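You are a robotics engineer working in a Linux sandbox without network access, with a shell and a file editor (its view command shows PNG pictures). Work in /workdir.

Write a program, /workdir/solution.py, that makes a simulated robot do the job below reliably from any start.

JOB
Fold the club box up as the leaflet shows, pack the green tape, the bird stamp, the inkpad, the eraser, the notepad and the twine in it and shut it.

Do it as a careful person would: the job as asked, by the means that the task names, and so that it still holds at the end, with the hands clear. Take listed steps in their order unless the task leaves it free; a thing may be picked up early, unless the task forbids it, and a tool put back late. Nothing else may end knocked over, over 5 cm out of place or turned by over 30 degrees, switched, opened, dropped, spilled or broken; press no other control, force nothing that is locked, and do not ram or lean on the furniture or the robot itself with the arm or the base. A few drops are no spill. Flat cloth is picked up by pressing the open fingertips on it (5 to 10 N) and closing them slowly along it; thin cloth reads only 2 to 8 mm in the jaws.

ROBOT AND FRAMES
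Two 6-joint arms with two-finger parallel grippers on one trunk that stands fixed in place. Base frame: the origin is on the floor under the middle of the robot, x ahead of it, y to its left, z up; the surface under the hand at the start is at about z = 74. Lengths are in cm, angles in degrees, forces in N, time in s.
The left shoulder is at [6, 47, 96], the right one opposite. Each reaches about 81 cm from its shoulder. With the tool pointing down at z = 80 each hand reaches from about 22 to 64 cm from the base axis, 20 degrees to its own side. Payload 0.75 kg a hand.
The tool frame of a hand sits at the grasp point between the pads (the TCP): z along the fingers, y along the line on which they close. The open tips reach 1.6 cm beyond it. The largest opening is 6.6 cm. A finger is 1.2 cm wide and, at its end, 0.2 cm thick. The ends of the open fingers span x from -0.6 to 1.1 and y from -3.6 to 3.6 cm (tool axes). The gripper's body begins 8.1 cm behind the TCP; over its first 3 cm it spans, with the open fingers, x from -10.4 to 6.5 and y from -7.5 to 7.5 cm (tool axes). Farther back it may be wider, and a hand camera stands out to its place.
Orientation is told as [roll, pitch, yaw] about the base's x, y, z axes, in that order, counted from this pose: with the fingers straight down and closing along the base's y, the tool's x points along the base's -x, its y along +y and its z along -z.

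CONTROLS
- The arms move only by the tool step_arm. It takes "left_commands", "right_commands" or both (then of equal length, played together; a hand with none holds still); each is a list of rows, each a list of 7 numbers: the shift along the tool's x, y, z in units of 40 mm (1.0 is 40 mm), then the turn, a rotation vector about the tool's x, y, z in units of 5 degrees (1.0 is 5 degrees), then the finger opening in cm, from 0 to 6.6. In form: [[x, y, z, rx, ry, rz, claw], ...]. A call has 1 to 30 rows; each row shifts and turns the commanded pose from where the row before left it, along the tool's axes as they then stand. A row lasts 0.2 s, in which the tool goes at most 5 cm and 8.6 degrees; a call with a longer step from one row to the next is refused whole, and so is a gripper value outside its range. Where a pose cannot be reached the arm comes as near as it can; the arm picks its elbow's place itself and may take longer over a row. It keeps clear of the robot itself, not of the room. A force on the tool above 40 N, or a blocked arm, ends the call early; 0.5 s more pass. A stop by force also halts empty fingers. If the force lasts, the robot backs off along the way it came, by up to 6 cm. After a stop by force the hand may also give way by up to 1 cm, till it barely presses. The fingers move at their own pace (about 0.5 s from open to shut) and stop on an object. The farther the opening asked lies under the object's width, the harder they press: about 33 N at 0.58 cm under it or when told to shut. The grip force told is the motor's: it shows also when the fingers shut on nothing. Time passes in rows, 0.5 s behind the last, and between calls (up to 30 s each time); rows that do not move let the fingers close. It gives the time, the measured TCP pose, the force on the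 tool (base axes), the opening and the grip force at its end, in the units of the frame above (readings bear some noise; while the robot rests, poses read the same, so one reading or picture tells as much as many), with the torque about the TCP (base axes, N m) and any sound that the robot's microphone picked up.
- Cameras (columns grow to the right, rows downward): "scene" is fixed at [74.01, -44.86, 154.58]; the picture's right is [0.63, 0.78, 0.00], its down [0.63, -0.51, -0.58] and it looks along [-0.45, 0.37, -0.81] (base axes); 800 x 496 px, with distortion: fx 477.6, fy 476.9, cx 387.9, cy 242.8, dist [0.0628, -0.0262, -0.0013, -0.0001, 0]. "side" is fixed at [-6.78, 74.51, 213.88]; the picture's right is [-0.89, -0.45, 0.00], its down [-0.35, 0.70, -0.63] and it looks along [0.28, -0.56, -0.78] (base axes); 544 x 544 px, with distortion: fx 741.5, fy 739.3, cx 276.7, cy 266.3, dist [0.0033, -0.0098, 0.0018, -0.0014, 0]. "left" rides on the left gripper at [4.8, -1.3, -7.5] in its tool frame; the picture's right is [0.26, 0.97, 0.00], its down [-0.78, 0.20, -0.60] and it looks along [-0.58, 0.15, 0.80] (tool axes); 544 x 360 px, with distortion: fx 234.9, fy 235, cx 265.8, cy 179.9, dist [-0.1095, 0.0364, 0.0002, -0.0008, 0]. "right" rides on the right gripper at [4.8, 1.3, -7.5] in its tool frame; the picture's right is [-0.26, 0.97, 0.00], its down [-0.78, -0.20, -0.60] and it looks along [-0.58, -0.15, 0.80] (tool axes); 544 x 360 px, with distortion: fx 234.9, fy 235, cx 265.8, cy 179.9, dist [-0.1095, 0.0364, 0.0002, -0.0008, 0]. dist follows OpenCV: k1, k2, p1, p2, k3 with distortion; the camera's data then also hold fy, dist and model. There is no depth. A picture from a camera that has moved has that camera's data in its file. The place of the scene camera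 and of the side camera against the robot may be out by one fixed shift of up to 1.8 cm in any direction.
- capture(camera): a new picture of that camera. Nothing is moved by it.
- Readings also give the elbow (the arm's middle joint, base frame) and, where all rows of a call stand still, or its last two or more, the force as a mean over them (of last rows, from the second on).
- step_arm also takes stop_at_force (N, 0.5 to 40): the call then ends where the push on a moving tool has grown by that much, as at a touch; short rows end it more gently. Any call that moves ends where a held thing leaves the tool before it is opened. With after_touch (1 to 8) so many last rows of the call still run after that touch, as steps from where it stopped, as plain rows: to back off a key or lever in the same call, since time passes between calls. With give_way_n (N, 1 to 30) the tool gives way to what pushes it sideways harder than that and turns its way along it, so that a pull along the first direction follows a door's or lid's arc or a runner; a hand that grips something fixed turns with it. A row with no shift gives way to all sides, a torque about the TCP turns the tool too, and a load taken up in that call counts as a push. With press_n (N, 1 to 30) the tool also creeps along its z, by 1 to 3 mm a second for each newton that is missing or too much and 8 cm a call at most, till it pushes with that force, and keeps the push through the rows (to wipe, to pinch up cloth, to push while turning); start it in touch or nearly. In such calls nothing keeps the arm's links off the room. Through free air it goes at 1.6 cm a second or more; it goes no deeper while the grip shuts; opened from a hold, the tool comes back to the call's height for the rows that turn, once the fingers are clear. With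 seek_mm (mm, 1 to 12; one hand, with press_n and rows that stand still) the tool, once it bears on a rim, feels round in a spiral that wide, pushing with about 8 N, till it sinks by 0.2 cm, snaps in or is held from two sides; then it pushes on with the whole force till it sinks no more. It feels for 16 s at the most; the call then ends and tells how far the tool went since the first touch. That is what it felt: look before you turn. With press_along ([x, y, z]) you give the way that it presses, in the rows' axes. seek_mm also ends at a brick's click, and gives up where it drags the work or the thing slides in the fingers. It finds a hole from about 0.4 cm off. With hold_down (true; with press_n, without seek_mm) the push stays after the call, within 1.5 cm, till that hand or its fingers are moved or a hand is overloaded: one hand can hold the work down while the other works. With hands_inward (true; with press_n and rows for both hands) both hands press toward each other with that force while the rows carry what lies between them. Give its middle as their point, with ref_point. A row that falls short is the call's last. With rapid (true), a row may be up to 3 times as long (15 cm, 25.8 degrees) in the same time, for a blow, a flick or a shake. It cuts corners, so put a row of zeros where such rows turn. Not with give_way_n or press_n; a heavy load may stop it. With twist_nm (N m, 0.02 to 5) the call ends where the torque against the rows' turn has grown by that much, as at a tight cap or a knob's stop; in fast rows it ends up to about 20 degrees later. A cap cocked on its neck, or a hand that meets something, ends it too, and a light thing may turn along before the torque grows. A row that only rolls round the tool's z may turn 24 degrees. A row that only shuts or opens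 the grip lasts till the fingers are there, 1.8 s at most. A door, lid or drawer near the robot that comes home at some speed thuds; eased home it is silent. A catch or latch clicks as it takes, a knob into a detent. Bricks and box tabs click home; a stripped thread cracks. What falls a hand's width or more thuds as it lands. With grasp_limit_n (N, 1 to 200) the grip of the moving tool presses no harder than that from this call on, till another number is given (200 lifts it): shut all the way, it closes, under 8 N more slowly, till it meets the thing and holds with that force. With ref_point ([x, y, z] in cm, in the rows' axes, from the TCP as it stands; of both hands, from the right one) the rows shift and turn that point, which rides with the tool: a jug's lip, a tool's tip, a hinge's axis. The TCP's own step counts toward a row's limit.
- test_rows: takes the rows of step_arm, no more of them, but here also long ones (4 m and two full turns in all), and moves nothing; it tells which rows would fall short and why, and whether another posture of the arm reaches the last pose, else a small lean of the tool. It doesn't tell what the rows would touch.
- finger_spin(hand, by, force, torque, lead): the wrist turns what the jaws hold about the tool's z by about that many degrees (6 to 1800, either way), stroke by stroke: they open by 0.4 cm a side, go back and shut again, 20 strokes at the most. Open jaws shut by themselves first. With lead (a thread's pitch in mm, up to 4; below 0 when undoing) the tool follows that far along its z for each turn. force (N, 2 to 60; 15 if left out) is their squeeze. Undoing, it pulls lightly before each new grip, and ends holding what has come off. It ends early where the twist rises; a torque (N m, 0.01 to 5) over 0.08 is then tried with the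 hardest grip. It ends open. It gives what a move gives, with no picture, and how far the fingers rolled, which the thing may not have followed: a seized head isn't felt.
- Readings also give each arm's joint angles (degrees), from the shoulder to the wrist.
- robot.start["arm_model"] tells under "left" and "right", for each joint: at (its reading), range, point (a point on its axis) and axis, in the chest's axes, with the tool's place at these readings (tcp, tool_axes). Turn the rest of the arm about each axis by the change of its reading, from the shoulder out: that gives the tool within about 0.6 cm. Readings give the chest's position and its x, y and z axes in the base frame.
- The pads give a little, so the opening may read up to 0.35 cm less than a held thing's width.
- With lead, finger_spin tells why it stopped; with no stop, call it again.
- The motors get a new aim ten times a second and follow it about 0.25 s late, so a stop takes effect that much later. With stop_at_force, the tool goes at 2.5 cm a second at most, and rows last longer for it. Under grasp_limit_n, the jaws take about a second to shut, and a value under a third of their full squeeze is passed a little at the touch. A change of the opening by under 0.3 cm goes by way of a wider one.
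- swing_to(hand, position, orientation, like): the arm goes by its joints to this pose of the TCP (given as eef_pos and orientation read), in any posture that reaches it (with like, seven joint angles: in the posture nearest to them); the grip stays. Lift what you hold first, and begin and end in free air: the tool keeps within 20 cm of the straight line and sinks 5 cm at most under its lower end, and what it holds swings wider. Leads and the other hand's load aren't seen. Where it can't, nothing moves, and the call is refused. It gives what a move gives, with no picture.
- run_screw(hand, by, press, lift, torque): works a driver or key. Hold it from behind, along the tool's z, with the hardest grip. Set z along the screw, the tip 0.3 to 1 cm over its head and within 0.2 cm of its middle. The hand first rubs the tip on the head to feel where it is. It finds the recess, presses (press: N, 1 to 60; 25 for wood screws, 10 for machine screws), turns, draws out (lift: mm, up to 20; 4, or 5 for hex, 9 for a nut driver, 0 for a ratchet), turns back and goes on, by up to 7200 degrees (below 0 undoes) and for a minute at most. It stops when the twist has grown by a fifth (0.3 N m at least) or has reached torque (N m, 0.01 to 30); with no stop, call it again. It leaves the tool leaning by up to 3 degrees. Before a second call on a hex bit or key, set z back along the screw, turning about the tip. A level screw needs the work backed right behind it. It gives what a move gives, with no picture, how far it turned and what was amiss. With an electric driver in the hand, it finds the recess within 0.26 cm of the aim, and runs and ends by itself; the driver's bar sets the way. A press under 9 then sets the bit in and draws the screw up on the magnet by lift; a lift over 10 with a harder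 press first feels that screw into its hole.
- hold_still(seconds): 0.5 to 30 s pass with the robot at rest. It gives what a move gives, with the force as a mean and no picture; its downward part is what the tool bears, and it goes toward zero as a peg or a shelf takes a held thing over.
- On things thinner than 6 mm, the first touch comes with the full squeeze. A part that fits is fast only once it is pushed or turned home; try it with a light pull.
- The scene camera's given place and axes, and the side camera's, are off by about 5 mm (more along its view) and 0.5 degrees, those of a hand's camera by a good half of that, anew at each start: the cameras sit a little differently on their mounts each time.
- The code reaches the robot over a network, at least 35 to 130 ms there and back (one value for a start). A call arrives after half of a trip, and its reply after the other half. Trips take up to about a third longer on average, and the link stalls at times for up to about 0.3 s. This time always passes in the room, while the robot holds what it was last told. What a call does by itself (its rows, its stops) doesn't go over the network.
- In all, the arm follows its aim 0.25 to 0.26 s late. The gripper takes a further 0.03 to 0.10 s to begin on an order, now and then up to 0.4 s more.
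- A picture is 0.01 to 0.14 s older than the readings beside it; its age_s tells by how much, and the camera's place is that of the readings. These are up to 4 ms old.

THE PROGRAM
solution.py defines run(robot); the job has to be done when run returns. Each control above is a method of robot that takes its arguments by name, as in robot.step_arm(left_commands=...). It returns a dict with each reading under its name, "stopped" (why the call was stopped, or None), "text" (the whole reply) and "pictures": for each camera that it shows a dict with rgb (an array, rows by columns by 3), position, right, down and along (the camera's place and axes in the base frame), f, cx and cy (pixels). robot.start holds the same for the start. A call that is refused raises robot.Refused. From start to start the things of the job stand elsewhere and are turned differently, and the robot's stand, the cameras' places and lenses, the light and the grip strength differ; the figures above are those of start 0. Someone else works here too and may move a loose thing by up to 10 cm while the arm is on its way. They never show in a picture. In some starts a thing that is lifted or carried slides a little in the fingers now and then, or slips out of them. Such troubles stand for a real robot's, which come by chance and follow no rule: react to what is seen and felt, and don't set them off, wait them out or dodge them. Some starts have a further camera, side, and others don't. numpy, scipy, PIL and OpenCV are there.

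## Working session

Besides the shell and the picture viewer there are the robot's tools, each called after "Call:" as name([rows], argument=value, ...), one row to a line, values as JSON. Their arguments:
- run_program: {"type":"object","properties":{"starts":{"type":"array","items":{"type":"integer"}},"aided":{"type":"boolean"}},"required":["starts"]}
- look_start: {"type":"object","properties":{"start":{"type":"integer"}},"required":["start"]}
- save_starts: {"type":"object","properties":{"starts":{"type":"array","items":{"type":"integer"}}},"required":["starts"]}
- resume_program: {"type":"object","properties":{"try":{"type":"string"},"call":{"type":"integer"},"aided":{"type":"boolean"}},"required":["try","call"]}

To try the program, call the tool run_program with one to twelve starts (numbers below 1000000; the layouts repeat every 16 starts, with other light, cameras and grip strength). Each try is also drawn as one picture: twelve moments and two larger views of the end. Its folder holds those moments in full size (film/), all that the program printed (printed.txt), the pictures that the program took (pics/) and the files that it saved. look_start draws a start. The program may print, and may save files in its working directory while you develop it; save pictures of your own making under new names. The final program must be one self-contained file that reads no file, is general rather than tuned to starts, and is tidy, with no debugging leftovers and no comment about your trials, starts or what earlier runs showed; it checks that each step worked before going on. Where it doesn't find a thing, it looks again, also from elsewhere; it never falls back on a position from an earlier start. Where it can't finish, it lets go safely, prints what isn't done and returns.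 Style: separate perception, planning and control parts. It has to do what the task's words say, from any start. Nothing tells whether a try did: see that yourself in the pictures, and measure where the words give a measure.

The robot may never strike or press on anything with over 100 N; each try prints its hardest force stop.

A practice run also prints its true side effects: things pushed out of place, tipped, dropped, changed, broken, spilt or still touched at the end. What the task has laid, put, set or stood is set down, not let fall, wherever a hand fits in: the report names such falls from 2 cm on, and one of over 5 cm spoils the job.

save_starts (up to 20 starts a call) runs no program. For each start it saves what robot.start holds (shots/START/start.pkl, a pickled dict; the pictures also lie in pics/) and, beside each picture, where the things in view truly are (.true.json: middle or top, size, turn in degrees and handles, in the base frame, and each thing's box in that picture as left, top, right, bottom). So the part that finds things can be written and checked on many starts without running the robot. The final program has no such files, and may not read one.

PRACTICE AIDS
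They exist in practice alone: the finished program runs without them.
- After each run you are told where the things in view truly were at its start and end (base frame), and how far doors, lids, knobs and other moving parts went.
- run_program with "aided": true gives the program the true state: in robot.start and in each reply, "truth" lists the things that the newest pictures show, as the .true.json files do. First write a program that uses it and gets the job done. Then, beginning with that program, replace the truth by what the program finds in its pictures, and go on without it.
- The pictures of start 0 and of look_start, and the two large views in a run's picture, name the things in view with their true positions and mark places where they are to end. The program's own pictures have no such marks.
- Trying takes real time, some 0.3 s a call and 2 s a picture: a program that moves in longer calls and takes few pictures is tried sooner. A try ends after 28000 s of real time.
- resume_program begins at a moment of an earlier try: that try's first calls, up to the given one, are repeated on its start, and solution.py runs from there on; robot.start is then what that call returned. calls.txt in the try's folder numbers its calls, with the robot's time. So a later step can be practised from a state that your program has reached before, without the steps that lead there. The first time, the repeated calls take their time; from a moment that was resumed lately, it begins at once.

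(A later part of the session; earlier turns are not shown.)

```bash
cd /workdir; for s in 218 215 217 209 216; do echo "=== $s"; sed -n '/^CK s6/,/^CK s7/p' runs/058_start$s/log.txt | head -50; done
```

```text
=== 218
CK s6 507 t=770 wall 1271 cpu 80
519 pinched l [4.2 9.3 5.6] F [-1  0  4] w 0.18 | [30.4, -3.5] -5.0 46 lid=-0 back=46
520 lifted l [3.1 9.2 5.4] F [ 8 -9 -4] w 0.18 | [29.6, -3.5] -5.0 34 
524 under r [22.4 -5.   1.5] F [-3 -2  3] w 3.98 | [29.6, -3.4] -5.0 34 back=42
532 pinned l [14.1 -0.7  0.4] F [ 13 -12  20] w 0.0 | [30.2, -3.3] -5.0 45 flap=12 back=45
535 look lerisc 0.91 [28.4 -3.2 -5.3] err [] flap:16/12
536 started r [22.3 -4.8  1.8] F [-4 -2  3] w 3.98 | [30.1, -3.2] -5.0 45 flap=1
539 look lerisc 0.93 [28.3 -3.1 -5.3] err [] flap:-0/1
540 over 129 r [18.8 -4.8  3.6] F [ 8  5 -4] w 3.98 | [30.1, -3.2] -5.0 45 
542 held 128 r [18.7 -4.8  3.8] F [ 6  4 -4] w 3.98 | [30.1, -3.2] -5.0 45 
551 look leriscsi 0.86 [28.1 -3.  -5.2] err [] flap:1/1
561 pinched l [4.2 9.3 5.6] F [-1  1  6] w 0.18 | [29.9, -2.9] -5.0 45 
562 lifted l [3.  9.3 5.3] F [ 7 -8 -4] w 0.18 | [29.1, -2.9] -5.0 33 
566 under r [22.1 -5.   1.5] F [-7 -5  2] w 3.98 | [29.0, -2.9] -5.0 32 back=40
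575 pinned l [14.1 -0.4  0.3] F [ 8 -7 21] w 0.0 | [29.5, -2.6] -5.0 44 flap=14 back=44
578 look lerisc 0.94 [27.7 -2.5 -5.1] err [] flap:13/14
579 started r [22.1 -4.8  1.7] F [-7 -5  3] w 3.98 | [29.4, -2.6] -5.0 44 flap=1
582 look lerisc 0.93 [27.7 -2.5 -5. ] err [] flap:0/1
583 over 136 r [18.4 -4.8  3.5] F [ 8  5 -3] w 3.98 | [29.4, -2.6] -5.0 44 
585 held 135 r [18.4 -4.8  3.6] F [ 6  4 -4] w 3.98 | [29.4, -2.6] -5.0 44 
594 look leriscsi 0.86 [27.5 -2.4 -5.1] err [] flap:1/0
604 pinched l [4.1 9.2 5.6] F [-1  2  6] w 0.18 | [29.3, -2.5] -5.0 44 
605 lifted l [3.  9.2 5.2] F [ 8 -7 -4] w 0.18 | [28.6, -2.4] -5.0 32 
609 under r [22.3 -5.1  1.5] F [-6 -5  4] w 3.98 | [28.6, -2.4] -5.0 32 back=41
618 pinned l [14.1 -0.6  0.4] F [ 4 -5 21] w 0.0 | [29.2, -2.1] -5.0 45 flap=14 back=45
621 look lerisc 0.92 [27.4 -2.  -5.5] err [] flap:15/14
622 started r [22.3 -4.8  2. ] F [-5 -4  3] w 3.98 | [29.1, -2.1] -5.0 45 flap=3
625 look lerisc 0.94 [27.3 -1.9 -5.4] err [] flap:1/3
626 over 135 r [18.4 -4.8  3.6] F [ 7  6 -4] w 3.98 | [29.1, -2.0] -5.0 45 
628 held 134 r [18.4 -4.8  3.7] F [ 5  4 -3] w 3.98 | [29.1, -2.0] -5.0 45 
637 look leriscsi 0.84 [27.2 -1.8 -5.5] err [] flap:2/3
647 pinched l [4.1 9.1 5.5] F [ 3 -2  6] w 0.18 | [29.0, -1.9] -5.0 45 
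648 lifted l [3.1 9.1 5.4] F [ 7 -7 -4] w 0.18 | [28.3, -1.9] -5.0 32 
651 under r [22.5 -5.   1.5] F [-6 -6  2] w 3.98 | [28.2, -1.8] -6.0 32 back=39
660 pinned l [14.1 -0.6  0.3] F [10 -9 23] w 0.0 | [28.8, -1.6] -5.0 45 flap=16 back=44
663 look lerisc 0.96 [27.1 -1.5 -5.7] err [] flap:16/16
664 started r [22.4 -4.9  1.8] F [-6 -5  3] w 3.98 | [28.8, -1.5] -5.0 45 flap=3
667 look lerisc 0.96 [27.1 -1.4 -5.7] err [] flap:1/3
668 over 133 r [18.6 -4.8  3.6] F [ 8  6 -4] w 3.98 | [28.8, -1.5] -5.0 45 
670 held 133 r [18.5 -4.8  3.7] F [ 5  4 -3] w 3.98 | [28.8, -1.5] -5.0 45 
679 look leriscsi 0.85 [26.8 -1.2 -5.7] err [] flap:1/2
FAILED folding the lid's flap it did not come out right in 4 tries {'side-': 88.7, 'front ear-': 89.6, 'back ear-': 86.4, 'wing+': 0.4, 'back ear+': 85.9, 'wing-': 1.2, 'side+': 89.6, 'front': 89.4, 'flap': 2.0, 'lid': 0.0, 'back': 44.2, 'front ear+': 89.6, 'top': 80.9, 'inner': 98.2}
ERR [('run', 69), ('run', 6), ('run', 58), ('fold_flap', 118), ('repeat', 52)] plan.Trouble: it did not come out right in 4 tries
=== 215
CK s6 391 t=639 wall 1141 cpu 63
403 pinched l [4.3 9.3 5.8] F [ 1 -1  0] w 0.19 | [30.4, -3.0] -5.0 46 back=46
404 lifted l [3.1 9.3 5.5] F [ 7 -8 -1] w 0.19 | [29.5, -2.9] -5.0 34 
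408 under r [22.2 -5.   1.6] F [-10  -5   3] w 4.0 | [29.4, -2.9] -5.0 34 
415 pinned l [14.  -0.6  0.4] F [ 12 -11  21] w 0.0 | [29.9, -2.9] -5.0 45 side+=89 flap=12
418 look lerisc 0.90 [28.1 -2.8 -5.3] err [] flap:15/13
419 started r [22.3 -4.8  1.9] F [-11  -5   3] w 4.0 | [29.8, -2.8] -5.0 45 flap=2
422 look lerisc 0.91 [28.  -2.9 -5.3] err [] flap:3/2
423 over 128 r [18.7 -4.8  3.7] F [10  6 -5] w 4.0 | [29.8, -2.8] -5.0 45 
425 held 127 r [18.7 -4.8  3.9] F [ 7  5 -4] w 4.0 | [29.8, -2.8] -5.0 45 
434 look leriscsi 0.96 [27.8 -2.7 -5.1] err [] flap:1/1
446 pinched l [4.4 8.9 5.9] F [ 3 -3  0] w 0.19 | [29.6, -2.9] -5.0 44 
447 lifted l [3.1 9.1 5.5] F [ 6 -8  0] w 0.19 | [28.9, -2.7] -5.0 33 
451 under r [22.2 -4.9  1.4] F [-9 -6  3] w 4.0 | [28.8, -2.7] -5.0 33 back=43
460 pinned l [14.  -0.5  0.3] F [ 10 -10  21] w 0.0 | [29.5, -2.7] -5.0 45 flap=14
463 look lerisc 0.90 [27.7 -2.7 -4.9] err [] flap:16/14
464 started r [22.4 -5.2  1.4] F [-10  -7   3] w 4.0 | [29.3, -2.4] -6.0 45 flap=22
467 look lerisc 0.82 [27.5 -2.4 -6.3] err [] flap:20/22
468 over 116 r [19.2 -4.9  4.1] F [11  5 -3] w 4.0 | [29.2, -2.4] -6.0 45 flap=117
470 held 121 r [18.9 -4.8  4.1] F [ 9  3 -1] w 3.97 | [29.2, -2.4] -6.0 45 flap=121
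479 look leriscsi 0.96 [27.3 -2.3 -6.3] err [] flap:73/70
CK s7 479 t=770 wall 1352 cpu 73
=== 217
CK s6 472 t=743 wall 1258 cpu 73
483 pinched l [4.4 9.3 5.8] F [  9 -11   0] w 0.21 | [30.8, -3.5] -6.0 45 back=46
484 lifted l [3.  9.3 5.4] F [ 7 -9  0] w 0.21 | [29.8, -3.4] -7.0 34 
488 under r [22.3 -5.   1.6] F [-7 -5  3] w 4.0 | [29.7, -3.3] -7.0 34 back ear+=85 back=43
497 pinned l [13.9 -0.4  0.4] F [ 5 -6 22] w 0.0 | [30.3, -3.1] -7.0 45 flap=14
500 look lerisc 0.86 [28.5 -3.1 -6.5] err [] flap:14/14
501 started r [22.3 -4.9  2. ] F [-3 -2  4] w 4.0 | [30.3, -3.1] -7.0 45 flap=1
504 look lerisc 0.86 [28.5 -3.  -6.5] err [] flap:0/1
505 over 124 r [18.9 -4.8  3.9] F [ 9  4 -5] w 4.0 | [30.3, -3.1] -7.0 45 
507 held 124 r [18.8 -4.8  4. ] F [ 6  4 -3] w 4.0 | [30.3, -3.1] -7.0 45 
516 look leriscsi 0.95 [28.2 -2.6 -6.3] err [] flap:0/1
527 pinched l [4.  9.2 5.4] F [-5  7  6] w 0.21 | [30.0, -2.6] -7.0 44 
528 lifted l [3.  9.3 5.1] F [ 7 -8 -4] w 0.2 | [29.3, -2.5] -7.0 32 
531 under r [22.3 -5.3  1.4] F [-8 -7  5] w 4.0 | [29.3, -2.5] -7.0 32 
540 pinned l [14.  -0.7  0.4] F [ 9 -9 21] w 0.0 | [30.0, -2.3] -7.0 45 flap=10
543 look lerisc 0.85 [28.4 -2.4 -6.7] err [] flap:13/10
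544 started r [22.3 -4.8  1.6] F [-1 -1  3] w 4.0 | [29.9, -2.2] -7.0 45 flap=0
547 look lerisc 0.90 [28.2 -2.2 -6.6] err [] flap:-1/0
548 over 136 r [18.6 -4.9  3.4] F [ 9  5 -4] w 4.0 | [29.9, -2.2] -7.0 45 
550 held 135 r [18.5 -4.9  3.5] F [ 6  4 -4] w 4.0 | [29.9, -2.2] -7.0 45 
559 look leriscsi 0.96 [28.  -1.9 -6.7] err [] flap:-0/0
570 pinched l [4.1 9.3 5.6] F [ 9 -9  0] w 0.21 | [29.7, -1.8] -7.0 44 
571 lifted l [3.  9.3 5.2] F [ 7 -7  0] w 0.2 | [28.9, -1.7] -8.0 32 
575 under r [22.2 -4.9  1.5] F [-7 -5  3] w 4.0 | [28.9, -1.7] -8.0 32 
584 pinned l [14.1 -0.7  0.4] F [ 3 -6 23] w 0.0 | [29.6, -1.4] -7.0 45 flap=12
587 look lerisc 0.85 [28.  -1.4 -7. ] err [] flap:15/12
588 started r [22.3 -5.4  1.4] F [ -9 -10   4] w 4.08 | [29.4, -1.2] -8.0 45 
591 look lerisc 0.90 [27.7 -1.2 -7.8] err [] flap:12/13
592 over 134 r [18.5 -4.8  3.6] F [ 7  5 -3] w 4.0 | [29.4, -1.2] -8.0 45 
594 held 134 r [18.4 -4.8  3.7] F [ 6  4 -3] w 4.0 | [29.4, -1.2] -8.0 45 
603 look leriscsi 0.94 [27.6 -0.8 -7.7] err [] flap:11/12
612 pinched l [4.1 9.3 5.7] F [ 3 -2  7] w 0.2 | [29.2, -0.8] -8.0 44 
613 lifted l [3.1 9.2 5.3] F [ 8 -8 -2] w 0.2 | [28.5, -0.7] -9.0 32 
617 under r [22.7 -5.6  1.4] F [ -6 -10  10] w 4.0 | [28.5, -0.7] -9.0 32 
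626 pinned l [14.3 -0.7  0.3] F [ 9 -9 18] w 0.0 | [29.1, -0.8] -8.0 44 
629 look lerisc 0.92 [27.5 -0.7 -7.9] err [] flap:13/14
630 started r [22.3 -5.3  1.4] F [-5 -7  3] w 4.03 | [29.0, -0.7] -8.0 44 flap=20
633 look lerisc 0.83 [27.3 -0.6 -8.2] err [] flap:19/20
634 over 115 r [19.3 -4.9  4. ] F [10  5 -2] w 4.0 | [28.9, -0.5] -9.0 44 flap=114
636 held 124 r [18.8 -4.9  4. ] F [ 8  3 -2] w 3.99 | [28.9, -0.5] -9.0 44 flap=122
645 look leriscsi 0.96 [27.  -0.1 -9. ] err [] flap:73/70
CK s7 645 t=998 wall 1648 cpu 96
=== 209
CK s6 431 t=693 wall 1223 cpu 69
441 pinched l [4.3 9.2 5.7] F [ 2 -1  6] w 0.19 | [29.4, -3.9] -5.0 46 back=46 lid=-0
442 lifted l [3.1 9.3 5.3] F [ 7 -8 -3] w 0.19 | [28.6, -3.8] -5.0 34 
446 under r [22.3 -5.   1.6] F [-9 -5  3] w 3.99 | [28.6, -3.7] -5.0 34 back=42
455 pinned l [14.2 -0.8  0.4] F [ 10 -12  22] w 0.0 | [29.4, -3.8] -4.0 46 back=46 lid=2 flap=10
458 look lerisc 0.92 [28.4 -3.1 -4.4] err [] flap:16/10
459 started r [22.4 -5.3  1.5] F [-8 -8  2] w 4.03 | [29.2, -3.6] -5.0 46 flap=20
462 look lerisc 0.94 [28.2 -3.2 -4.3] err [] flap:18/20
463 over 110 r [19.4 -4.9  4.3] F [12  5 -2] w 3.99 | [29.2, -3.6] -5.0 46 flap=111
465 held 116 r [19.  -4.8  4.4] F [ 9  4 -2] w 3.99 | [29.2, -3.5] -5.0 46 flap=117
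474 look leriscsi 0.86 [28.  -2.9 -4.3] err [] flap:70/68
CK s7 474 t=757 wall 1319 cpu 75
=== 216
CK s6 391 t=610 wall 1057 cpu 58
403 pinched l [4.5 9.1 5.8] F [1 0 5] w 0.22 | [30.5, -3.8] -4.0 46 back=46
404 lifted l [3.3 9.2 5.4] F [ 6 -8 -3] w 0.22 | [29.7, -3.7] -4.0 34 
407 under r [22.2 -5.   1.4] F [-8 -6  3] w 4.0 | [29.7, -3.7] -4.0 34 
416 pinned l [13.9 -0.6  0.3] F [ 8 -9 21] w 0.0 | [30.3, -3.6] -4.0 46 flap=11
419 look lerisc 0.70 [28.4 -3.4 -3.6] err [] flap:14/11
420 started r [22.3 -5.5  1.3] F [-10  -8   3] w 4.03 | [30.1, -3.5] -5.0 46 flap=16
423 look lerisc 0.71 [28.1 -3.2 -4.3] err [] flap:14/16
424 over 107 r [19.6 -5.   4.4] F [14  5 -3] w 4.0 | [30.1, -3.4] -5.0 46 flap=109
426 held 114 r [19.2 -4.9  4.4] F [10  4 -3] w 4.0 | [30.1, -3.4] -5.0 46 flap=116
435 look leriscsi 0.84 [27.9 -2.9 -4.4] err [] flap:70/67
CK s7 435 t=673 wall 1148 cpu 62
```

```bash
cd /workdir; for s in 216 223 209 221 215; do echo "=== $s"; sed -n '/^CK s10/,$p' runs/058_start$s/log.txt | cut -c1-190 | head -70; done
```

```text
=== 216
CK s10 662 t=1021 wall 1645 cpu 100
668 pinched l [-5.3  6.8  3.6] F [0 0 6] w 0.86 | [35.5, -1.7] -2.0  top=81
678 136 -4.00 r [ 1.6 -1.8  9.4] F [-7 -9  4] w 0.0 | [35.7, -1.7] -2.0 2 lid=44
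679 142 35 6.00 r [-2.3 -1.6  9.4] F [ 4  6 -2] w 6.01 | [35.4, -1.8] -3.0 2 lid=48 flap=80
680 143 36 None 82 r [-2.1 -1.5  9.2] F [ 5  6 -1] w 5.47 | [35.4, -1.7] -3.0 1 flap=86
683 look lesc 0.88 [35.1 -1.5 -3.1] err [-0.2 -0.  -0.1] back:90/42
689 pinned l [-5.5  5.6  4.8] F [ 5 -7 17] w 0.0 | [35.3, -1.5] -4.0  top=86 inner=96
690 146 36 None 98 r [-1.9 -1.9  8.4] F [-4 -8  3] w 4.25 | [35.3, -1.5] -4.0  lid=61 flap=92 inner=92
691 151 36 None 104 r [-2.1 -1.8  7.8] F [-5 -8  2] w 4.07 | [35.3, -1.5] -4.0  flap=99
692 157 36 None 106 r [-2.3 -1.8  6.9] F [0 1 5] w 4.03 | [35.3, -1.5] -4.0  lid=70
693 162 31 None 106 r [-2.4 -1.7  6.5] F [1 1 6] w 3.89 | [35.3, -1.5] -4.0  lid=74
694 166 23 None 105 r [-2.6 -1.7  6.2] F [-4 -6  3] w 3.85 | [35.3, -1.5] -4.0  lid=77 flap=96
697 insisted r [-2.5 -1.6  5.9] F [-4 -9  4] w 3.78 | [35.3, -1.5] -4.0  lid=83 flap=92 top=89
698 172 2 4.20 r [-2.8 -1.7  6. ] F [-5 -7  3] w 4.18 | [35.3, -1.4] -4.0  
701 look lerisc 0.88 [35.2 -1.4 -3.5] err [-0.1  0.   0.5] top:83/90 inner:99/90 back:88/42 flap:74/92
701 trouble the flap did not go in
713 look leriscsi 0.94 [35.  -1.3 -3.4] err [-0.3  0.1  0.6] top:83/90 inner:99/89 back:87/42 lid:86/86 flap:74/91
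CK s11 713 t=1095 wall 1797 cpu 114
=== 223
CK s10 747 t=1202 wall 1888 cpu 120
753 pinched l [-5.1  6.8  3.6] F [ 1 -2  5] w 0.88 | [35.3, -1.7] -2.0  
762 136 -4.00 r [ 1.7 -1.5  9.7] F [-8 -8  3] w 0.0 | [35.3, -1.6] -2.0 2 top=83 lid=40
763 142 35 6.00 r [-2.1 -1.4  9.6] F [ 6  7 -2] w 6.01 | [35.1, -1.6] -3.0 2 lid=45 flap=83
   STOP 764 ['stopped in row 1 (right hand): the held thing left the tool; the commanded pose is now the measured one']
765 143 36 None 82 r [-1.7 -1.4  9.8] F [ 3  3 -2] w 5.28 | [34.9, -1.7] -3.0  lid=42 flap=94
768 look lesc 0.74 [35.  -1.7 -4.2] err [ 0.2 -0.2 -0.2] back:90/42
773 pinned l [-5.5  5.7  4.7] F [ 5 -7 15] w 0.0 | [34.8, -1.5] -4.0  flap=91
   STOP 774 ['stopped in row 2 (right hand): the held thing left the tool; the commanded pose is now the measured one']
775 146 36 None 98 r [-1.7 -1.5  9.1] F [-3 -4  2] w 4.34 | [34.8, -1.5] -4.0  inner=93 lid=51 flap=97
776 151 36 None 104 r [-2.  -1.4  8.6] F [-5 -9  4] w 3.98 | [34.8, -1.4] -4.0  top=86 lid=56 flap=100
777 157 36 None 106 r [-2.2 -1.4  7.8] F [1 2 4] w 4.0 | [34.8, -1.4] -4.0  lid=61
778 162 31 None 106 r [-2.4 -1.4  7.3] F [0 1 5] w 3.69 | [34.8, -1.4] -4.0  lid=65 flap=106
779 166 23 None 105 r [-2.4 -1.4  7. ] F [-4 -7  4] w 3.87 | [34.8, -1.4] -4.0  lid=70 flap=99
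782 insisted r [-2.5 -1.4  6.1] F [-1  3  5] w 3.82 | [34.8, -1.4] -4.0  lid=81 flap=93
783 172 2 4.20 r [-2.8 -1.5  6.7] F [-5 -8  1] w 4.19 | [34.8, -1.4] -4.0  
786 look lerisc 0.86 [34.9 -1.5 -4.1] err [ 0.1 -0.1 -0.1] top:82/88 inner:100/91 back:87/42 flap:71/93
786 trouble the flap did not go in
798 look leriscsi 0.86 [34.8 -1.5 -4.1] err [ 0.1 -0.2 -0.1] top:82/89 inner:100/90 back:86/42 lid:82/81 flap:71/93
804 pinched l [-4.7  6.6  4.8] F [-1  5 16] w 0.0 | [35.6, -2.3] -8.0 15 back ear+=89 back=49 inner=90 lid=46 flap=69
804 trouble the left hand holds no card
813 look leriscsi 0.77 [35.7 -2.3 -7.8] err [ 0.  -0.2  0.2] top:82/89 inner:100/90 lid:45/46
819 pinched l [-5.2  6.8  3.7] F [-1  0  6] w 0.88 | [35.6, -2.1] -7.0  top=89
829 136 -4.00 r [ 1.8 -1.7  9.6] F [-6 -8  4] w 0.0 | [35.6, -2.0] -7.0  lid=60
830 142 35 6.00 r [-1.9 -1.2  9.7] F [ 5  7 -2] w 6.03 | [35.5, -1.9] -7.0  
831 143 36 None 82 r [-1.8 -1.3  9.5] F [ 5  7 -3] w 5.23 | [35.5, -1.9] -7.0  flap=73
834 look lesc 0.70 [35.5 -2.2 -6.6] err [ 0.  -0.1 -0.6] top:82/89 inner:100/90 back:80/48 flap:81/74 wing-:93/87
840 pinned l [-5.5  5.7  4.6] F [ 3 -7 16] w 0.0 | [35.5, -2.1] -6.0  
841 146 36 None 104 r [-1.3 -1.1  9.1] F [-4 -8  4] w 4.0 | [35.5, -2.0] -6.0  lid=63 flap=90
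842 151 36 None 110 r [-1.6 -1.1  8.3] F [-2 -3  2] w 3.59 | [35.5, -2.0] -6.0  lid=66 flap=100
843 157 36 None 112 r [-1.9 -1.   7.5] F [-1  1  5] w 3.95 | [35.5, -2.0] -6.0  lid=70
844 162 31 None 112 r [-2.1 -1.   7.1] F [-1  0  6] w 3.64 | [35.5, -2.0] -6.0  lid=73
   STOP 845 ['stopped in row 1 (right hand): the held thing left the tool; the commanded pose is now the measured one']
846 166 23 None 111 r [-2.5 -1.   6.4] F [-5 -9  4] w 3.64 | [35.5, -2.0] -6.0  lid=79 flap=93
850 insisted r [-2.6 -1.5  5.7] F [-1  4  6] w 3.59 | [35.5, -2.0] -6.0  lid=84
851 172 2 4.20 r [-2.7 -1.2  6. ] F [-4 -8  2] w 4.19 | [35.5, -2.0] -6.0  
854 look lerisc 0.91 [35.6 -2.1 -6.2] err [ 0.1 -0.2 -0.2] top:81/90 inner:100/89 back:87/48 flap:78/92 wing-:93/87
856 176 -2 3.20 r [-2.5 -1.   5.8] F [-6 -9  6] w 3.17 | [35.7, -1.8] -6.0  back=86
857 181 0 3.20 r [-2.4 -0.6  6. ] F [2 4 5] w 3.2 | [35.7, -1.7] -6.0  
858 pressed r [-2.4 -0.6  6. ] F [ 3  5 22] w 3.17 | [35.8, -1.7] -6.0  
868 look leriscsi 0.87 [35.7 -2.  -6.1] err [ 0.  -0.2 -0.1] top:81/90 inner:100/89 lid:87/86 wing-:93/87
CK s11 868 t=1410 wall 2300 cpu 161
=== 209
CK s10 678 t=1084 wall 1788 cpu 110
684 pinched l [-5.1  6.7  3.6] F [-1  1  4] w 0.87 | [34.2, -2.2] -2.0 1 back=43
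694 136 -4.00 r [ 1.7 -1.8  9.5] F [-7 -9  3] w 0.0 | [34.3, -2.0] -1.0 2 lid=44
695 142 35 6.00 r [-2.2 -1.6  9.5] F [ 6  7 -2] w 6.03 | [34.2, -2.0] -2.0 2 lid=49 flap=76
696 143 36 None 82 r [-2.  -1.5  9.4] F [5 5 0] w 5.24 | [34.2, -2.0] -2.0 2 flap=84
699 look lesc 0.89 [34.7 -1.9 -1.3] err [0.7 0.  0.7] back:89/43
705 pinned l [-5.4  5.4  4.9] F [  4 -10  16] w 0.0 | [34.0, -1.9] -2.0  top=85 inner=94
706 146 36 None 98 r [-1.8 -1.6  8.7] F [-5 -8  3] w 4.3 | [34.0, -1.9] -2.0  lid=57 flap=97
707 151 36 None 104 r [-2.  -1.5  7.9] F [-3 -7  2] w 3.77 | [34.0, -1.9] -2.0  top=88 inner=91 flap=112
708 157 36 None 106 r [-2.3 -1.5  7.2] F [0 2 3] w 3.8 | [34.0, -1.8] -2.0  lid=65
709 162 31 None 106 r [-2.4 -1.5  6.7] F [2 2 4] w 3.9 | [34.0, -1.8] -2.0  lid=71 flap=106
710 166 23 None 105 r [-2.5 -1.5  6.4] F [-4 -8  4] w 3.82 | [34.0, -1.8] -2.0  lid=76
712 insisted r [-2.5 -1.5  6. ] F [1 2 5] w 3.85 | [34.0, -1.8] -2.0  lid=81 flap=99
713 172 2 4.20 r [-2.7 -1.5  6.2] F [-4 -6  3] w 4.18 | [34.0, -1.8] -2.0  lid=84 flap=93
716 look lerisc 0.83 [34.7 -1.6 -2. ] err [0.7 0.2 0. ] top:81/89 inner:99/90 back:88/43 flap:74/93
716 trouble the flap did not go in
728 look leriscsi 0.90 [34.5 -1.5 -1.6] err [0.6 0.2 0.4] top:81/90 inner:99/90 back:88/43 lid:84/84 flap:74/92
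734 pinched l [-5.   6.4  4.4] F [-1 -1 10] w 0.85 | [34.2, -1.8] -2.0  back=87 lid=94 flap=85
741 136 -4.00 r [ 1.2 -1.6  9.3] F [-9 -7  1] w 0.0 | [34.2, -1.8] -2.0  
742 142 35 6.00 r [-2.4 -1.5  9.2] F [ 6  8 -3] w 6.0 | [34.2, -1.8] -2.0  
743 143 36 None 82 r [-1.9 -1.5  9.1] F [ 5  6 -2] w 5.19 | [34.2, -1.8] -2.0  
746 look lesc 0.54 [34.5  1.1 -1.9] err [] top:81/89 inner:99/90 back:96/87 lid:63/95 wing-:96/90
   STOP 748 ['stopped in row 16 (left hand): the held thing left the tool; the commanded pose is now the measured one']
751 pinned l [-5.8  6.1  4.3] F [ 3 -4 12] w 0.0 | [36.0, 7.4] 70.0  wing-=89 lid=96 flap=82
752 146 36 None 101 r [-1.6 -1.4  9. ] F [-4 -7  0] w 4.15 | [36.0, 7.4] 70.0  
753 151 36 None 107 r [-1.9 -1.3  8.4] F [-4 -8  1] w 3.85 | [36.0, 7.4] 70.0  
754 157 36 None 109 r [-2.1 -1.3  7.6] F [1 0 3] w 3.75 | [36.0, 7.4] 70.0  
755 162 31 None 109 r [-2.2 -1.3  7.1] F [1 2 4] w 3.75 | [36.0, 7.5] 70.0  
756 166 23 None 108 r [-2.3 -1.4  6.7] F [-4 -8  1] w 3.66 | [36.0, 7.5] 70.0  
759 insisted r [-2.3 -1.5  5.9] F [1 3 2] w 3.66 | [36.0, 7.5] 70.0  
760 172 2 4.20 r [-2.7 -1.3  6.6] F [-5 -7  1] w 4.16 | [36.0, 7.5] 70.0  
763 look lerisc 0.84 [36.6  7.9 69.9] err [ 0.6  0.4 -0.1] top:81/88 inner:99/92 flap:37/82 wing-:96/89
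763 trouble the flap did not go in
775 look leriscsi 0.84 [36.5  7.9 69.6] err [0.6 0.3 0.6] top:81/88 inner:99/92 lid:94/96 flap:37/82 wing-:96/89
CK s11 775 t=1237 wall 2093 cpu 138
=== 221
CK s10 725 t=1137 wall 1825 cpu 113
731 pinched l [-5.3  6.9  3.4] F [2 0 5] w 0.84 | [35.2, -1.2] -3.0  
739 136 -4.00 r [ 1.8 -1.7  9.6] F [-4 -6  3] w 0.0 | [35.1, -1.1] -3.0 1 lid=40
740 142 35 6.00 r [-2.  -1.4  9.6] F [ 6  7 -2] w 6.0 | [35.0, -1.1] -4.0 1 lid=44 flap=83
741 143 36 None 82 r [-1.8 -1.3  9.7] F [4 5 0] w 5.02 | [34.9, -1.1] -4.0  flap=93
744 look lesc 0.89 [34.2 -0.8 -5.5] err [0.2 0.1 0.5] back:90/43
750 pinned l [-5.3  5.7  4.7] F [ 6 -5 15] w 0.0 | [33.2, -0.8] -6.0  inner=98 lid=27 flap=68
   STOP 751 ['stopped in row 3 (right hand): the held thing left the tool; the commanded pose is now the measured one']
752 146 36 None 98 r [-0.2 -1.4 10.3] F [ 4 -9 14] w 4.52 | [32.6, -0.7] -7.0  side+=89 top=92 inner=88 flap=60
753 151 36 None 104 r [-0.5 -1.4 10.1] F [  1 -13  12] w 4.22 | [32.6, -0.7] -7.0  lid=24
754 157 36 None 106 r [-0.9 -1.3  9.6] F [ 2 -7 21] w 4.18 | [32.6, -0.7] -7.0  lid=30
755 162 31 None 106 r [-0.8 -1.3  9.5] F [  2 -11  24] w 4.14 | [32.6, -0.7] -7.0  
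756 166 23 None 105 r [-0.6 -1.3  9.9] F [ -1 -20  22] w 4.1 | [32.6, -0.6] -7.0  lid=26
757 insisted r [-0.4 -1.2 10. ] F [ -1 -20  24] w 4.1 | [32.6, -0.6] -7.0  top=94 inner=85
758 172 2 4.20 r [-0.1 -1.1 10.5] F [  2 -16  25] w 4.6 | [32.6, -0.6] -7.0  lid=18 flap=53
761 look lerisc 0.70 [32.8 -0.6 -7. ] err [0.2 0.  0. ] top:83/94 inner:98/85 back:92/43 lid:89/18 flap:86/53
763 176 -2 3.20 r [-0.5 -0.3 10.5] F [ 6  3 13] w 3.31 | [27.8, 1.0] -7.0  back ear+=90 back=90 back ear-=90 lid=-3 flap=83
   STOP 764 ['stopped in row 1 (right hand): the held thing left the tool; the commanded pose is now the measured one']
765 181 0 3.20 r [-1.9 -0.7  7.1] F [4 5 1] w 3.19 | [24.5, 1.5] -8.0  back=66 lid=20
766 pressed r [-2.  -1.1  6.1] F [ 3  5 12] w 3.27 | [24.3, 1.4] -7.0  back=63 lid=24 flap=98
776 look leriscsi 0.72 [25.5  1.2 -5.8] err [ 1.2 -0.1  0.2] top:83/94 inner:98/85 back:57/48 lid:6/11 flap:87/62
784 pinched r [ 0.4 -9.1  3. ] F [2 6 0] w 0.19 | [24.2, 1.2] -6.0  back ear+=86 back=48 back ear-=87 lid=11 flap=62
785 carried r [ 0.1 -8.9  3. ] F [-6 -5  5] w 0.19 | [33.8, -1.4] -3.0  
793 look leriscsi 0.80 [34.2 -1.2 -2.9] err [0.3 0.2 0.1] top:83/94 inner:98/85 back:52/48 flap:73/62
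799 pinched l [-5.2  6.7  3.6] F [ 2 -1  5] w 0.87 | [34.1, -1.4] -3.0  
809 136 -4.00 r [ 1.9 -1.6  9.7] F [-7 -8  4] w 0.0 | [34.2, -1.3] -3.0 1 lid=39
810 142 35 6.00 r [-1.7 -1.4  9.9] F [7 6 0] w 6.04 | [34.1, -1.3] -3.0 1 flap=77
   STOP 811 ['stopped in row 1 (right hand): the held thing left the tool; the commanded pose is now the measured one']
812 143 36 None 82 r [-1.2 -1.3 10.3] F [6 5 1] w 5.4 | [33.9, -1.3] -4.0  lid=35 flap=83
   STOP 813 ['stopped in row 5 (right hand): the held thing left the tool; the commanded pose is now the measured one']
816 look lesc 0.89 [33.3 -1.2 -5.4] err [0.3 0.1 0.6] top:83/93 inner:98/86 back:90/48
822 pinned l [-5.4  5.6  4.7] F [ 5 -5 17] w 0.0 | [33.0, -1.3] -6.0  lid=30 flap=77
823 146 36 None 101 r [ 0.6 -1.5 10.7] F [ 5 -8  3] w 4.37 | [32.8, -1.4] -7.0  lid=22 flap=96
824 151 36 None 107 r [ 0.4 -1.4 10.3] F [ -1 -17  18] w 4.18 | [32.7, -1.4] -7.0  lid=25 flap=101
825 157 36 None 109 r [-0.  -1.4  9.6] F [  3 -10  22] w 4.1 | [32.7, -1.3] -7.0  lid=30 flap=105
826 162 31 None 109 r [ 0.1 -1.3  9.3] F [  3 -10  23] w 4.07 | [32.7, -1.3] -7.0  flap=110
827 166 23 None 108 r [ 0.5 -1.3  9.1] F [  4 -12  19] w 3.95 | [32.7, -1.3] -7.0  flap=117
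828 insisted r [ 0.5 -1.3  9.2] F [  3 -14  19] w 4.03 | [32.7, -1.3] -7.0  
829 172 2 4.20 r [ 0.8 -1.3  9. ] F [13 -6 18] w 4.52 | [32.1, -1.2] -8.0  lid=20
832 look lerisc 0.79 [32.4 -1.1 -7.5] err [0.3 0.1 0.5] top:83/93 inner:98/86 back:93/48 lid:87/19 flap:66/116
832 trouble the flap did not go in
   STOP 833 ['stopped in row 3 (right hand): the held thing left the tool; the commanded pose is now the measured one']
845 look leriscsi 0.76 [25.9  0.1 -9.6] err [0.2 0.1 0.4] top:83/94 inner:98/85 lid:20/18
853 pinched r [ 0.4 -9.2  2.8] F [-1 -7  2] w 0.19 | [25.6, -0.2] -10.0  flap=71
854 carried r [ 0.2 -9.   2.8] F [-5 -7  2] w 0.19 | [34.9, -1.6] -3.0  
862 look leriscsi 0.83 [35.1 -1.6 -3.3] err [ 0.1 -0.  -0.3] top:84/94 inner:98/85 back:48/49
868 pinched l [-5.2  6.7  3.6] F [-2 -1  6] w 0.87 | [35.1, -1.6] -3.0  
878 136 -4.00 r [ 1.7 -1.7  9.6] F [-5 -7  3] w 0.0 | [35.1, -1.5] -3.0 1 lid=41
879 142 35 6.00 r [-1.8 -1.5  9.8] F [ 6  6 -2] w 5.97 | [35.0, -1.5] -4.0 1 flap=80
880 143 36 None 82 r [-1.5 -1.5  9.9] F [ 2  2 -2] w 5.24 | [34.8, -1.6] -5.0  flap=94
883 look lesc 0.87 [34.9 -1.4 -5.8] err [ 0.2 -0.   0.2] top:84/93 inner:98/86 back:90/48
889 pinned l [-5.4  5.6  4.8] F [ 1 -5 19] w 0.0 | [34.6, -1.4] -6.0  
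890 146 36 None 104 r [-1.3 -1.5  9. ] F [-3 -5  3] w 3.76 | [34.6, -1.5] -6.0  lid=49 flap=116
891 151 36 None 110 r [-1.6 -1.4  8.4] F [-4 -8  3] w 3.72 | [34.6, -1.4] -6.0  lid=54
892 157 36 None 112 r [-1.7 -1.4  7.6] F [-1  0  5] w 3.88 | [34.6, -1.4] -6.0  lid=60
893 162 31 None 112 r [-1.8 -1.3  7.1] F [1 0 7] w 3.31 | [34.6, -1.4] -6.0  lid=64 flap=130
894 166 23 None 111 r [-1.9 -1.3  6.9] F [-3 -7  5] w 3.72 | [34.6, -1.4] -6.0  lid=67 flap=123
898 insisted r [-2.4 -1.3  6.2] F [ 1  2 10] w 3.91 | [34.6, -1.4] -6.0  lid=73 flap=117
899 172 2 4.20 r [-2.1 -1.4  6.9] F [-4 -9  6] w 4.37 | [34.6, -1.4] -6.0  flap=105
902 look lerisc 0.73 [34.8 -1.4 -6.2] err [ 0.2 -0.  -0.2] top:84/94 inner:98/86 back:89/48 lid:89/73 flap:85/105
904 176 -2 3.20 r [-1.7 -1.1  7. ] F [ -6 -10  14] w 3.99 | [34.7, -1.1] -7.0  back=85 flap=109
905 181 0 3.20 r [-2.1 -0.9  6.4] F [0 5 5] w 3.69 | [34.9, -1.0] -7.0  lid=80
906 pressed r [-2.3 -1.1  5.5] F [ 0  2 11] w 3.8 | [34.9, -1.2] -7.0  lid=86 flap=104
916 look leriscsi 0.96 [35.3 -1.7 -5.5] err [0.2 0.1 0.5] top:84/94 inner:98/86 lid:92/94
CK s11 916 t=1480 wall 2512 cpu 184
=== 215
CK s10 694 t=1115 wall 1844 cpu 107
700 pinched l [-5.2  7.1  3.4] F [-1  0  4] w 0.86 | [35.2, -1.4] -2.0 1 
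710 136 -4.00 r [ 2.  -1.7  9.6] F [-4 -9  5] w 0.0 | [35.5, -1.2] -1.0 2 lid=41
711 142 35 6.00 r [-2.1 -1.3  9.5] F [ 6  7 -1] w 5.98 | [35.3, -1.2] -2.0 2 lid=48 flap=79
712 143 36 None 82 r [-1.9 -1.3  9.4] F [ 5  6 -2] w 5.22 | [35.3, -1.2] -2.0 1 flap=86
715 look lesc 0.91 [35.1 -1.5 -2.3] err [-0.  -0.4 -0.3] back:90/43
721 pinned l [-5.3  5.6  4.8] F [ 3 -7 18] w 0.0 | [35.1, -1.2] -2.0  top=86 inner=93
722 146 36 None 98 r [-1.8 -1.4  8.7] F [-5 -9  4] w 4.26 | [35.1, -1.1] -2.0  lid=58 flap=96
723 151 36 None 104 r [-1.9 -1.3  7.9] F [-4 -6  4] w 4.26 | [35.1, -1.1] -2.0  flap=102
724 157 36 None 106 r [-2.2 -1.3  7. ] F [1 1 4] w 4.22 | [35.1, -1.1] -2.0  lid=67
725 162 31 None 106 r [-2.2 -1.3  6.5] F [-1  1  4] w 3.87 | [35.1, -1.1] -2.0  lid=72 flap=109
726 166 23 None 105 r [-2.3 -1.3  6.4] F [-5 -7  3] w 3.87 | [35.1, -1.1] -2.0  
730 insisted r [-2.6 -1.7  5.8] F [ 3  8 -3] w 3.65 | [35.1, -1.1] -2.0  lid=84 flap=92
731 172 2 4.20 r [-2.6 -1.5  6.1] F [-4 -6  2] w 4.16 | [35.1, -1.1] -2.0  
734 look lerisc 0.92 [35.  -1.4 -2.4] err [-0.1 -0.3 -0.4] top:83/89 inner:98/90 back:87/43 flap:84/92
736 176 -2 3.20 r [-2.5 -1.5  5.7] F [-6 -7  3] w 3.14 | [35.3, -1.0] -2.0  back=87 lid=88
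737 181 0 3.20 r [-2.3 -1.5  5. ] F [ 5  7 -2] w 3.17 | [35.3, -1.0] -2.0  lid=93 flap=87
738 pressed r [-2.6 -1.7  4.4] F [2 4 8] w 3.17 | [35.3, -1.0] -2.0  back=90
748 look leriscsi 0.95 [35.1 -1.4 -2.3] err [-0.2 -0.3 -0.3] top:83/89 inner:98/90 lid:93/94
CK s11 748 t=1206 wall 2026 cpu 122
```

```bash
cd /workdir; diff lib_054/fold.py lib/fold.py | head -330; cat lib/card.py | head -70
```

```text
51,53c51,53
<         start = self.mover.aimed(hand)
<         if start[2, 3] < TABLE + 8:
<             self.mover.move(hand, pose((*start[:2, 3], TABLE + 8), start[:3, :3]), free=True)
---
>         start, level = self.mover.aimed(hand), TABLE + (17 if self.world.angles["lid"] > 20 else 8)
>         if start[2, 3] < level:
>             self.mover.move(hand, pose((*start[:2, 3], level), start[:3, :3]), free=True)
203c203
<     def fold_ear(self, hand, end, goal, radius=3.5, height=2.3):
---
>     def fold_ear(self, hand, end, goal):
208c208,209
<         grasp = pose((end * (EAR_X + radius), s * (HALF_Y + height), CARD / 2), axes(-end * X, -s * Y))
---
>         radius, lean = (3.5, 0) if end < 0 else (3.75, 7)
>         grasp = pose((end * (EAR_X + radius), s * (HALF_Y + 2.3), CARD / 2), turn(Z, s * lean) @ axes(-end * X, -s * Y))
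216c217,218
<             self.pin(other, (-9.5, -5 * s), inward(other, 25), 10)
---
>             off_stand = np.interp(self.world.box[0, 3], (34.2, 36.6), (35, 0))
>             self.pin(other, (-9.6, -5 * s), aim(25, (90 + off_stand) * s, 0), 10)
289,291c291,294
<     def roll_over(self, along=-5.0, lean=14):
<         """Push the inner wall over the front ears and down, then press the double wall shut between the jaws."""
<         mover, first = self.mover, [self.world.angles[name] for name in ("front", "top", "inner")]
---
>     def astride(self, side, x, z, opening, tilt):
>         """The right hand's pose and opening across the front wall, with its outer (1) or inner (-1) fingertip at a point."""
>         R = turn(-Y, tilt) @ inward("right", 14, 90)
>         return self.world.box @ by_finger((x, -5.0, z + 0.11), R, opening, side), opening
293,295c296,299
<         def by(side, point, opening, tilt):
<             R = turn(-Y, tilt) @ inward("right", lean, 90)
<             return self.world.box @ by_finger(point + 0.47 * np.sin(np.radians(lean)) * Z, R, opening, side), opening
---
>     def roll_over(self):
>         """Push the inner wall over the front ears and down, while the outer finger backs the front wall."""
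>         mover, first = self.mover, [self.world.angles[name] for name in ("front", "top", "inner")]
>         outer = -6.6 if sum(first) < 125 else -5.85
301,303c305,307
<             point = apply(frame, (-HALF_X - WALL - WALL_TOP - radius, along, -off)) - 0.3 * max(0, np.sin(np.radians(heading))) * X
<             opening = np.interp(heading, (120, 165), (0, 1)) * max(0, point[0] + np.interp(heading, (245, 259), (6.6, 6.2)))
<             return by(-1, point, opening, np.interp(heading, (100, 160), (7, 0)))
---
>             x, _, z = apply(frame, (-HALF_X - WALL - WALL_TOP - radius, 0, -off)) - 0.3 * max(0, np.sin(np.radians(heading))) * X
>             opening = np.interp(heading, (120, 165), (0, 1)) * max(0, x - outer)
>             return self.astride(-1, x, z, opening, np.interp(heading, (100, 160, 220, 245), (7, 0, 0, -5)))
309,310c313,314
<             behind = -HALF_X - 1.0 - WALL * np.cos(np.radians(first[0]))
<             way = [by(1, vec(x, along, z), opening, 20) for x, z, opening in ((behind, 8, 6.4), (behind, 2.8, 6.4), (-6.1, 3.6, 6.4), (-6.1, 3.6, 4.6))]
---
>             behind = -HALF_X - 1.0 - WALL * np.cos(np.radians(min(first[0], 55)))
>             way = [self.astride(1, *key, 20) for key in ((behind, 8, 6.4), (behind, 2.8, 6.4), (-6.1, 3.6, 6.4), (-5.9, 3.6, 4.6))]
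320,322c324,338
<         for key in (keys[-1], (89, 90, 80)):
<             mover.insist("right", *at(*key), force=16)
<             MARK(self, "right", "low")
---
>         mover.insist("right", *way[-1], force=12)
>         MARK(self, "right", "low")
> 
>     def close_wall(self):
>         """Press the double wall shut between the jaws, which rise a little so that the tabs pass over the floor."""
>         mover, arm = self.mover, self.mover.arms["right"]
>         self.play("right", [self.astride(-1, -3.95, 1.3, 2.0, -4), self.astride(-1, -4.9, 1.5, 0.9, 0)], 2)
>         for tilt in (0, 6, 12):
>             mover.move("right", self.astride(0, -5.3, 1.5 + tilt / 30, SHUT, tilt)[0], SHUT, 2)
>             MARK(self, "right", "squeeze", tilt)
>             if arm.width < 1.1:
>                 break
>         else:
>             raise Trouble("the double wall did not close")
>         mover.move("right", self.astride(0, -5.3, 1.2, SHUT, 0)[0], speed=2)
324,325d339
<         mover.set_grip("right", SHUT)
<         mover.wait(1)
329c343
<         self.watcher.look(cameras=("left", "scene"), shift=0.9)
---
>         self.watcher.look(cameras=("left", "scene"), shift=0.7)
334d347
<         mover.set_grip("right", 1.0)
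337,338c350,352
<         for force in (10, 17, 24, 31):
<             if mover.clicks < 2 and np.linalg.norm(mover.arms["left"].force) < 30:
---
>         for force, opening, squeeze in ((12, SHUT, 8), (20, SHUT, 8), (20, 1.2, 8), (12, SHUT, 20), (22, SHUT, 8), (28, SHUT, 5), (28, 1.2, 8)):
>             if mover.clicks < 2:
>                 mover.set_grip("right", opening, grasp_limit_n=squeeze)
340,341c354,355
<                 MARK(self, "left", "press", force)
<         mover.set_grip("right", 2.5)
---
>                 MARK(self, "left", "press", force, opening, squeeze, mover.arms["right"].width)
>         mover.set_grip("right", 2.5, grasp_limit_n=200)
459c473,478
<         self.pinch("left", self.on_box((-5.33, 7.3, 3.5), inward("left", 40, -90)), 2.6, 3.5)
---
>         R = turn(-Y, 2) @ inward("left", 40, -90)
>         self.travel("left", self.on_box((-5.33, 6.6, 6.0), R), 3.0, 9)
>         mover.move("left", self.on_box((-5.33, 6.8, 3.7), R), speed=4)
>         mover.set_grip("left", SHUT)
>         MARK(self, "left", "pinched")
>         self.check_hold("left")
465c484
<         self.push_lid((144, 36, None, 85))
---
>         self.push_lid((143, 36, None, 82))
467,469c486,501
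<         self.let_go("left", 1.8, 6)
<         self.world.expect("flap", 88, 8)
<         self.watcher.look(cameras=("left", "scene"))
---
>         self.play("left", [(self.on_box(point, R), 1.8) for point in ((-5.7, 6.8, 3.9), (-6.1, 7.2, 5.1), (-7.0, 10.2, 8.6))], 6)
>         self.world.expect("flap", 85, 8)
> 
>     def pin_front(self):
>         """Hold the box down by the top of its front wall."""
>         mover = self.mover
>         for x in (-5.4, -5.15):
>             self.watcher.look(cameras=("left", "scene"))
>             self.pin("left", (x, 5.5), aim(52, -65, 25), 18, 0, 4.72)
>             MARK(self, "left", "pinned")
>             tip = apply(inverse(self.world.box), mover.tip("left")[:3, 3])
>             if tip[2] > 4.2 and tip[0] > -6.3:
>                 return
>             mover.arms["left"].push = None
>             mover.move("left", [self.on_box(point, aim(52, -65, 25)) for point in ((-7.2, 6, 5.5), (-7.2, 10, 8.6))], free=True)
>         raise Trouble("the front wall could not be held down")
472c504
<         """Bend the flap and lower the lid till the flap is behind the front wall. Returns whether it went in."""
---
>         """Bend the flap and lower the lid till the flap is behind the front wall."""
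477,478c509,512
<         self.push_lid((166, 22, None, bend + 1))
<         self.push_lid((170, 2, 4.2))
---
>         self.push_lid((166, 23, None, bend + 1))
>         self.mover.insist("right", *self.on_lid(167.5, 19, None, bend + 1), within=0.2, force=13)
>         MARK(self, "right", "insisted")
>         self.push_lid((172, 10, 4.0), (172, 2, 4.2))
481c515,516
<         return self.world.angles["flap"] > 75
---
>         if self.world.angles["flap"] < 75:
>             raise Trouble("the flap did not go in")
483c518
<     def close_lid(self):
---
>     def close_lid(self, bend):
486,493c521,522
<         self.pin("left", (-5.55, 5.5), aim(52, -65, 0), 20, 0, 4.72)
<         MARK(self, "left", "pinned")
<         for bend in (104, 114, 122):
<             if self.tuck_flap(bend):
<                 break
<             self.push_lid((160, -4, 4.2), (146, -8, 4.2), (140, -8, 6.0), (140, 14, 6.0), (142, 35, 6.0))
<         else:
<             raise Trouble("the flap did not go in")
---
>         self.pin_front()
>         self.tuck_flap(bend)
from geo import *

# ---------------------------------------------------------------------------------------------
# The box: its blank in the box frame (x from the front wall to the lid, y to the left, z up)
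# ---------------------------------------------------------------------------------------------
CARD = 0.15                       # thickness
HALF_X, HALF_Y = 5.67, 9.15       # the floor, to its creases
EAR_X, WALL, WALL_TOP, LID = 5.31, 4.5, 0.66, 10.28
WING_Y = 8.67


def mirrored(half):
    return half + [(x, -y) for x, y in reversed(half)]


def make_panels():
    """name: (parent, point of the crease, axis of the fold, outline in the flat blank)."""
    x1, x2, x3, x4 = HALF_X + WALL, HALF_X + WALL + WALL_TOP, HALF_X + WALL + LID, 15.1
    panels = {
        "floor": (None, None, None, mirrored([(-HALF_X, HALF_Y), (-EAR_X, HALF_Y), (EAR_X, HALF_Y), (HALF_X, HALF_Y)])),
        "front": ("floor", (-HALF_X, 0), Y, mirrored([(-x1, 8.85), (-x1, HALF_Y), (-HALF_X, HALF_Y)])),
        "top": ("front", (-x1, 0), Y, mirrored([(-x2, 8.85), (-x1, 8.85)])),
        "inner": ("top", (-x2, 0), Y, mirrored([(-x4, 3.4), (-15.35, 3.5), (-15.35, 6.6), (-x4, 6.7), (-x4, 8.6), (-x2, 8.85)])),
        "back": ("floor", (HALF_X, 0), -Y, mirrored([(HALF_X, HALF_Y), (x1, HALF_Y), (x1, WING_Y)])),
        "lid": ("back", (x1, 0), -Y, mirrored([(x1, WING_Y), (10.5, WING_Y), (19.8, WING_Y), (x3, WING_Y), (x3, 8.25)])),
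        "flap": ("lid", (x3, 0), -Y, mirrored([(x3, 8.25), (24.15, 7.1)])),
    }
    for s, tag in ((1, "+"), (-1, "-")):
        def sided(points):
            return [(x, s * y) for x, y in points]
        panels["side" + tag] = ("floor", (0, s * HALF_Y), s * X, sided(
            [(-EAR_X, HALF_Y), (-EAR_X, 9.42), (-EAR_X, 13.5), (-EAR_X, 13.68), (EAR_X, 13.68), (EAR_X, 13.5), (EAR_X, 9.42), (EAR_X, HALF_Y)]))
        panels["front ear" + tag] = ("side" + tag, (-EAR_X, 0), Y, sided(
            [(-EAR_X, 9.42), (-11.13, 9.42), (-11.13, 12.55), (-9.05, 13.5), (-EAR_X, 13.5)]))
        panels["back ear" + tag] = ("side" + tag, (EAR_X, 0), -Y, sided(
            [(EAR_X, 9.42), (10.62, 9.42), (10.62, 12.5), (8.5, 13.5), (EAR_X, 13.5)]))
        panels["wing" + tag] = ("lid", (0, s * WING_Y), s * X, sided(
            [(10.5, WING_Y), (11.15, 10.02), (12.7, 11.35), (14.85, 12.43), (18.4, 12.43), (19.8, WING_Y)]))
    return panels


PANELS = make_panels()
NAMES = list(PANELS)
HINGES = NAMES[1:]
OUTLINES = {n: np.array([(x, y, CARD / 2) for x, y in p[3]]) for n, p in PANELS.items()}
SLOTS = [[(-5.17, s * 3.15), (-4.77, s * 3.15), (-4.77, s * 6.95), (-5.17, s * 6.95)] for s in (1, -1)]


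def panel_frames(base, angles):
    """For each panel the transform that takes it from the flat blank to where it is."""
    frames = {"floor": base}
    for name in HINGES:
        parent, point, axis, _ = PANELS[name]
        frames[name] = frames[parent] @ about(vec(*point, CARD / 2), axis, angles.get(name, 0.0))
    return frames


def inside(outline, points):
    """Which of the points (x, y) lie inside the outline."""
    a, b = outline[:, :2], np.roll(outline[:, :2], -1, 0)
    x, y = points[:, :1], points[:, 1:2]
    with np.errstate(divide="ignore", invalid="ignore"):
        crossing = ((a[:, 1] > y) != (b[:, 1] > y)) & (x < a[:, 0] + (y - a[:, 1]) * (b[:, 0] - a[:, 0]) / (b[:, 1] - a[:, 1]))
    return crossing.sum(1) % 2 == 1


def edge_samples(step=0.45):
    """Points along all edges: panel, point, outward normal, and the panel beyond a crease (or -1)."""
    rows = []
    loops = [(i, OUTLINES[n], 1) for i, n in enumerate(NAMES)]
```

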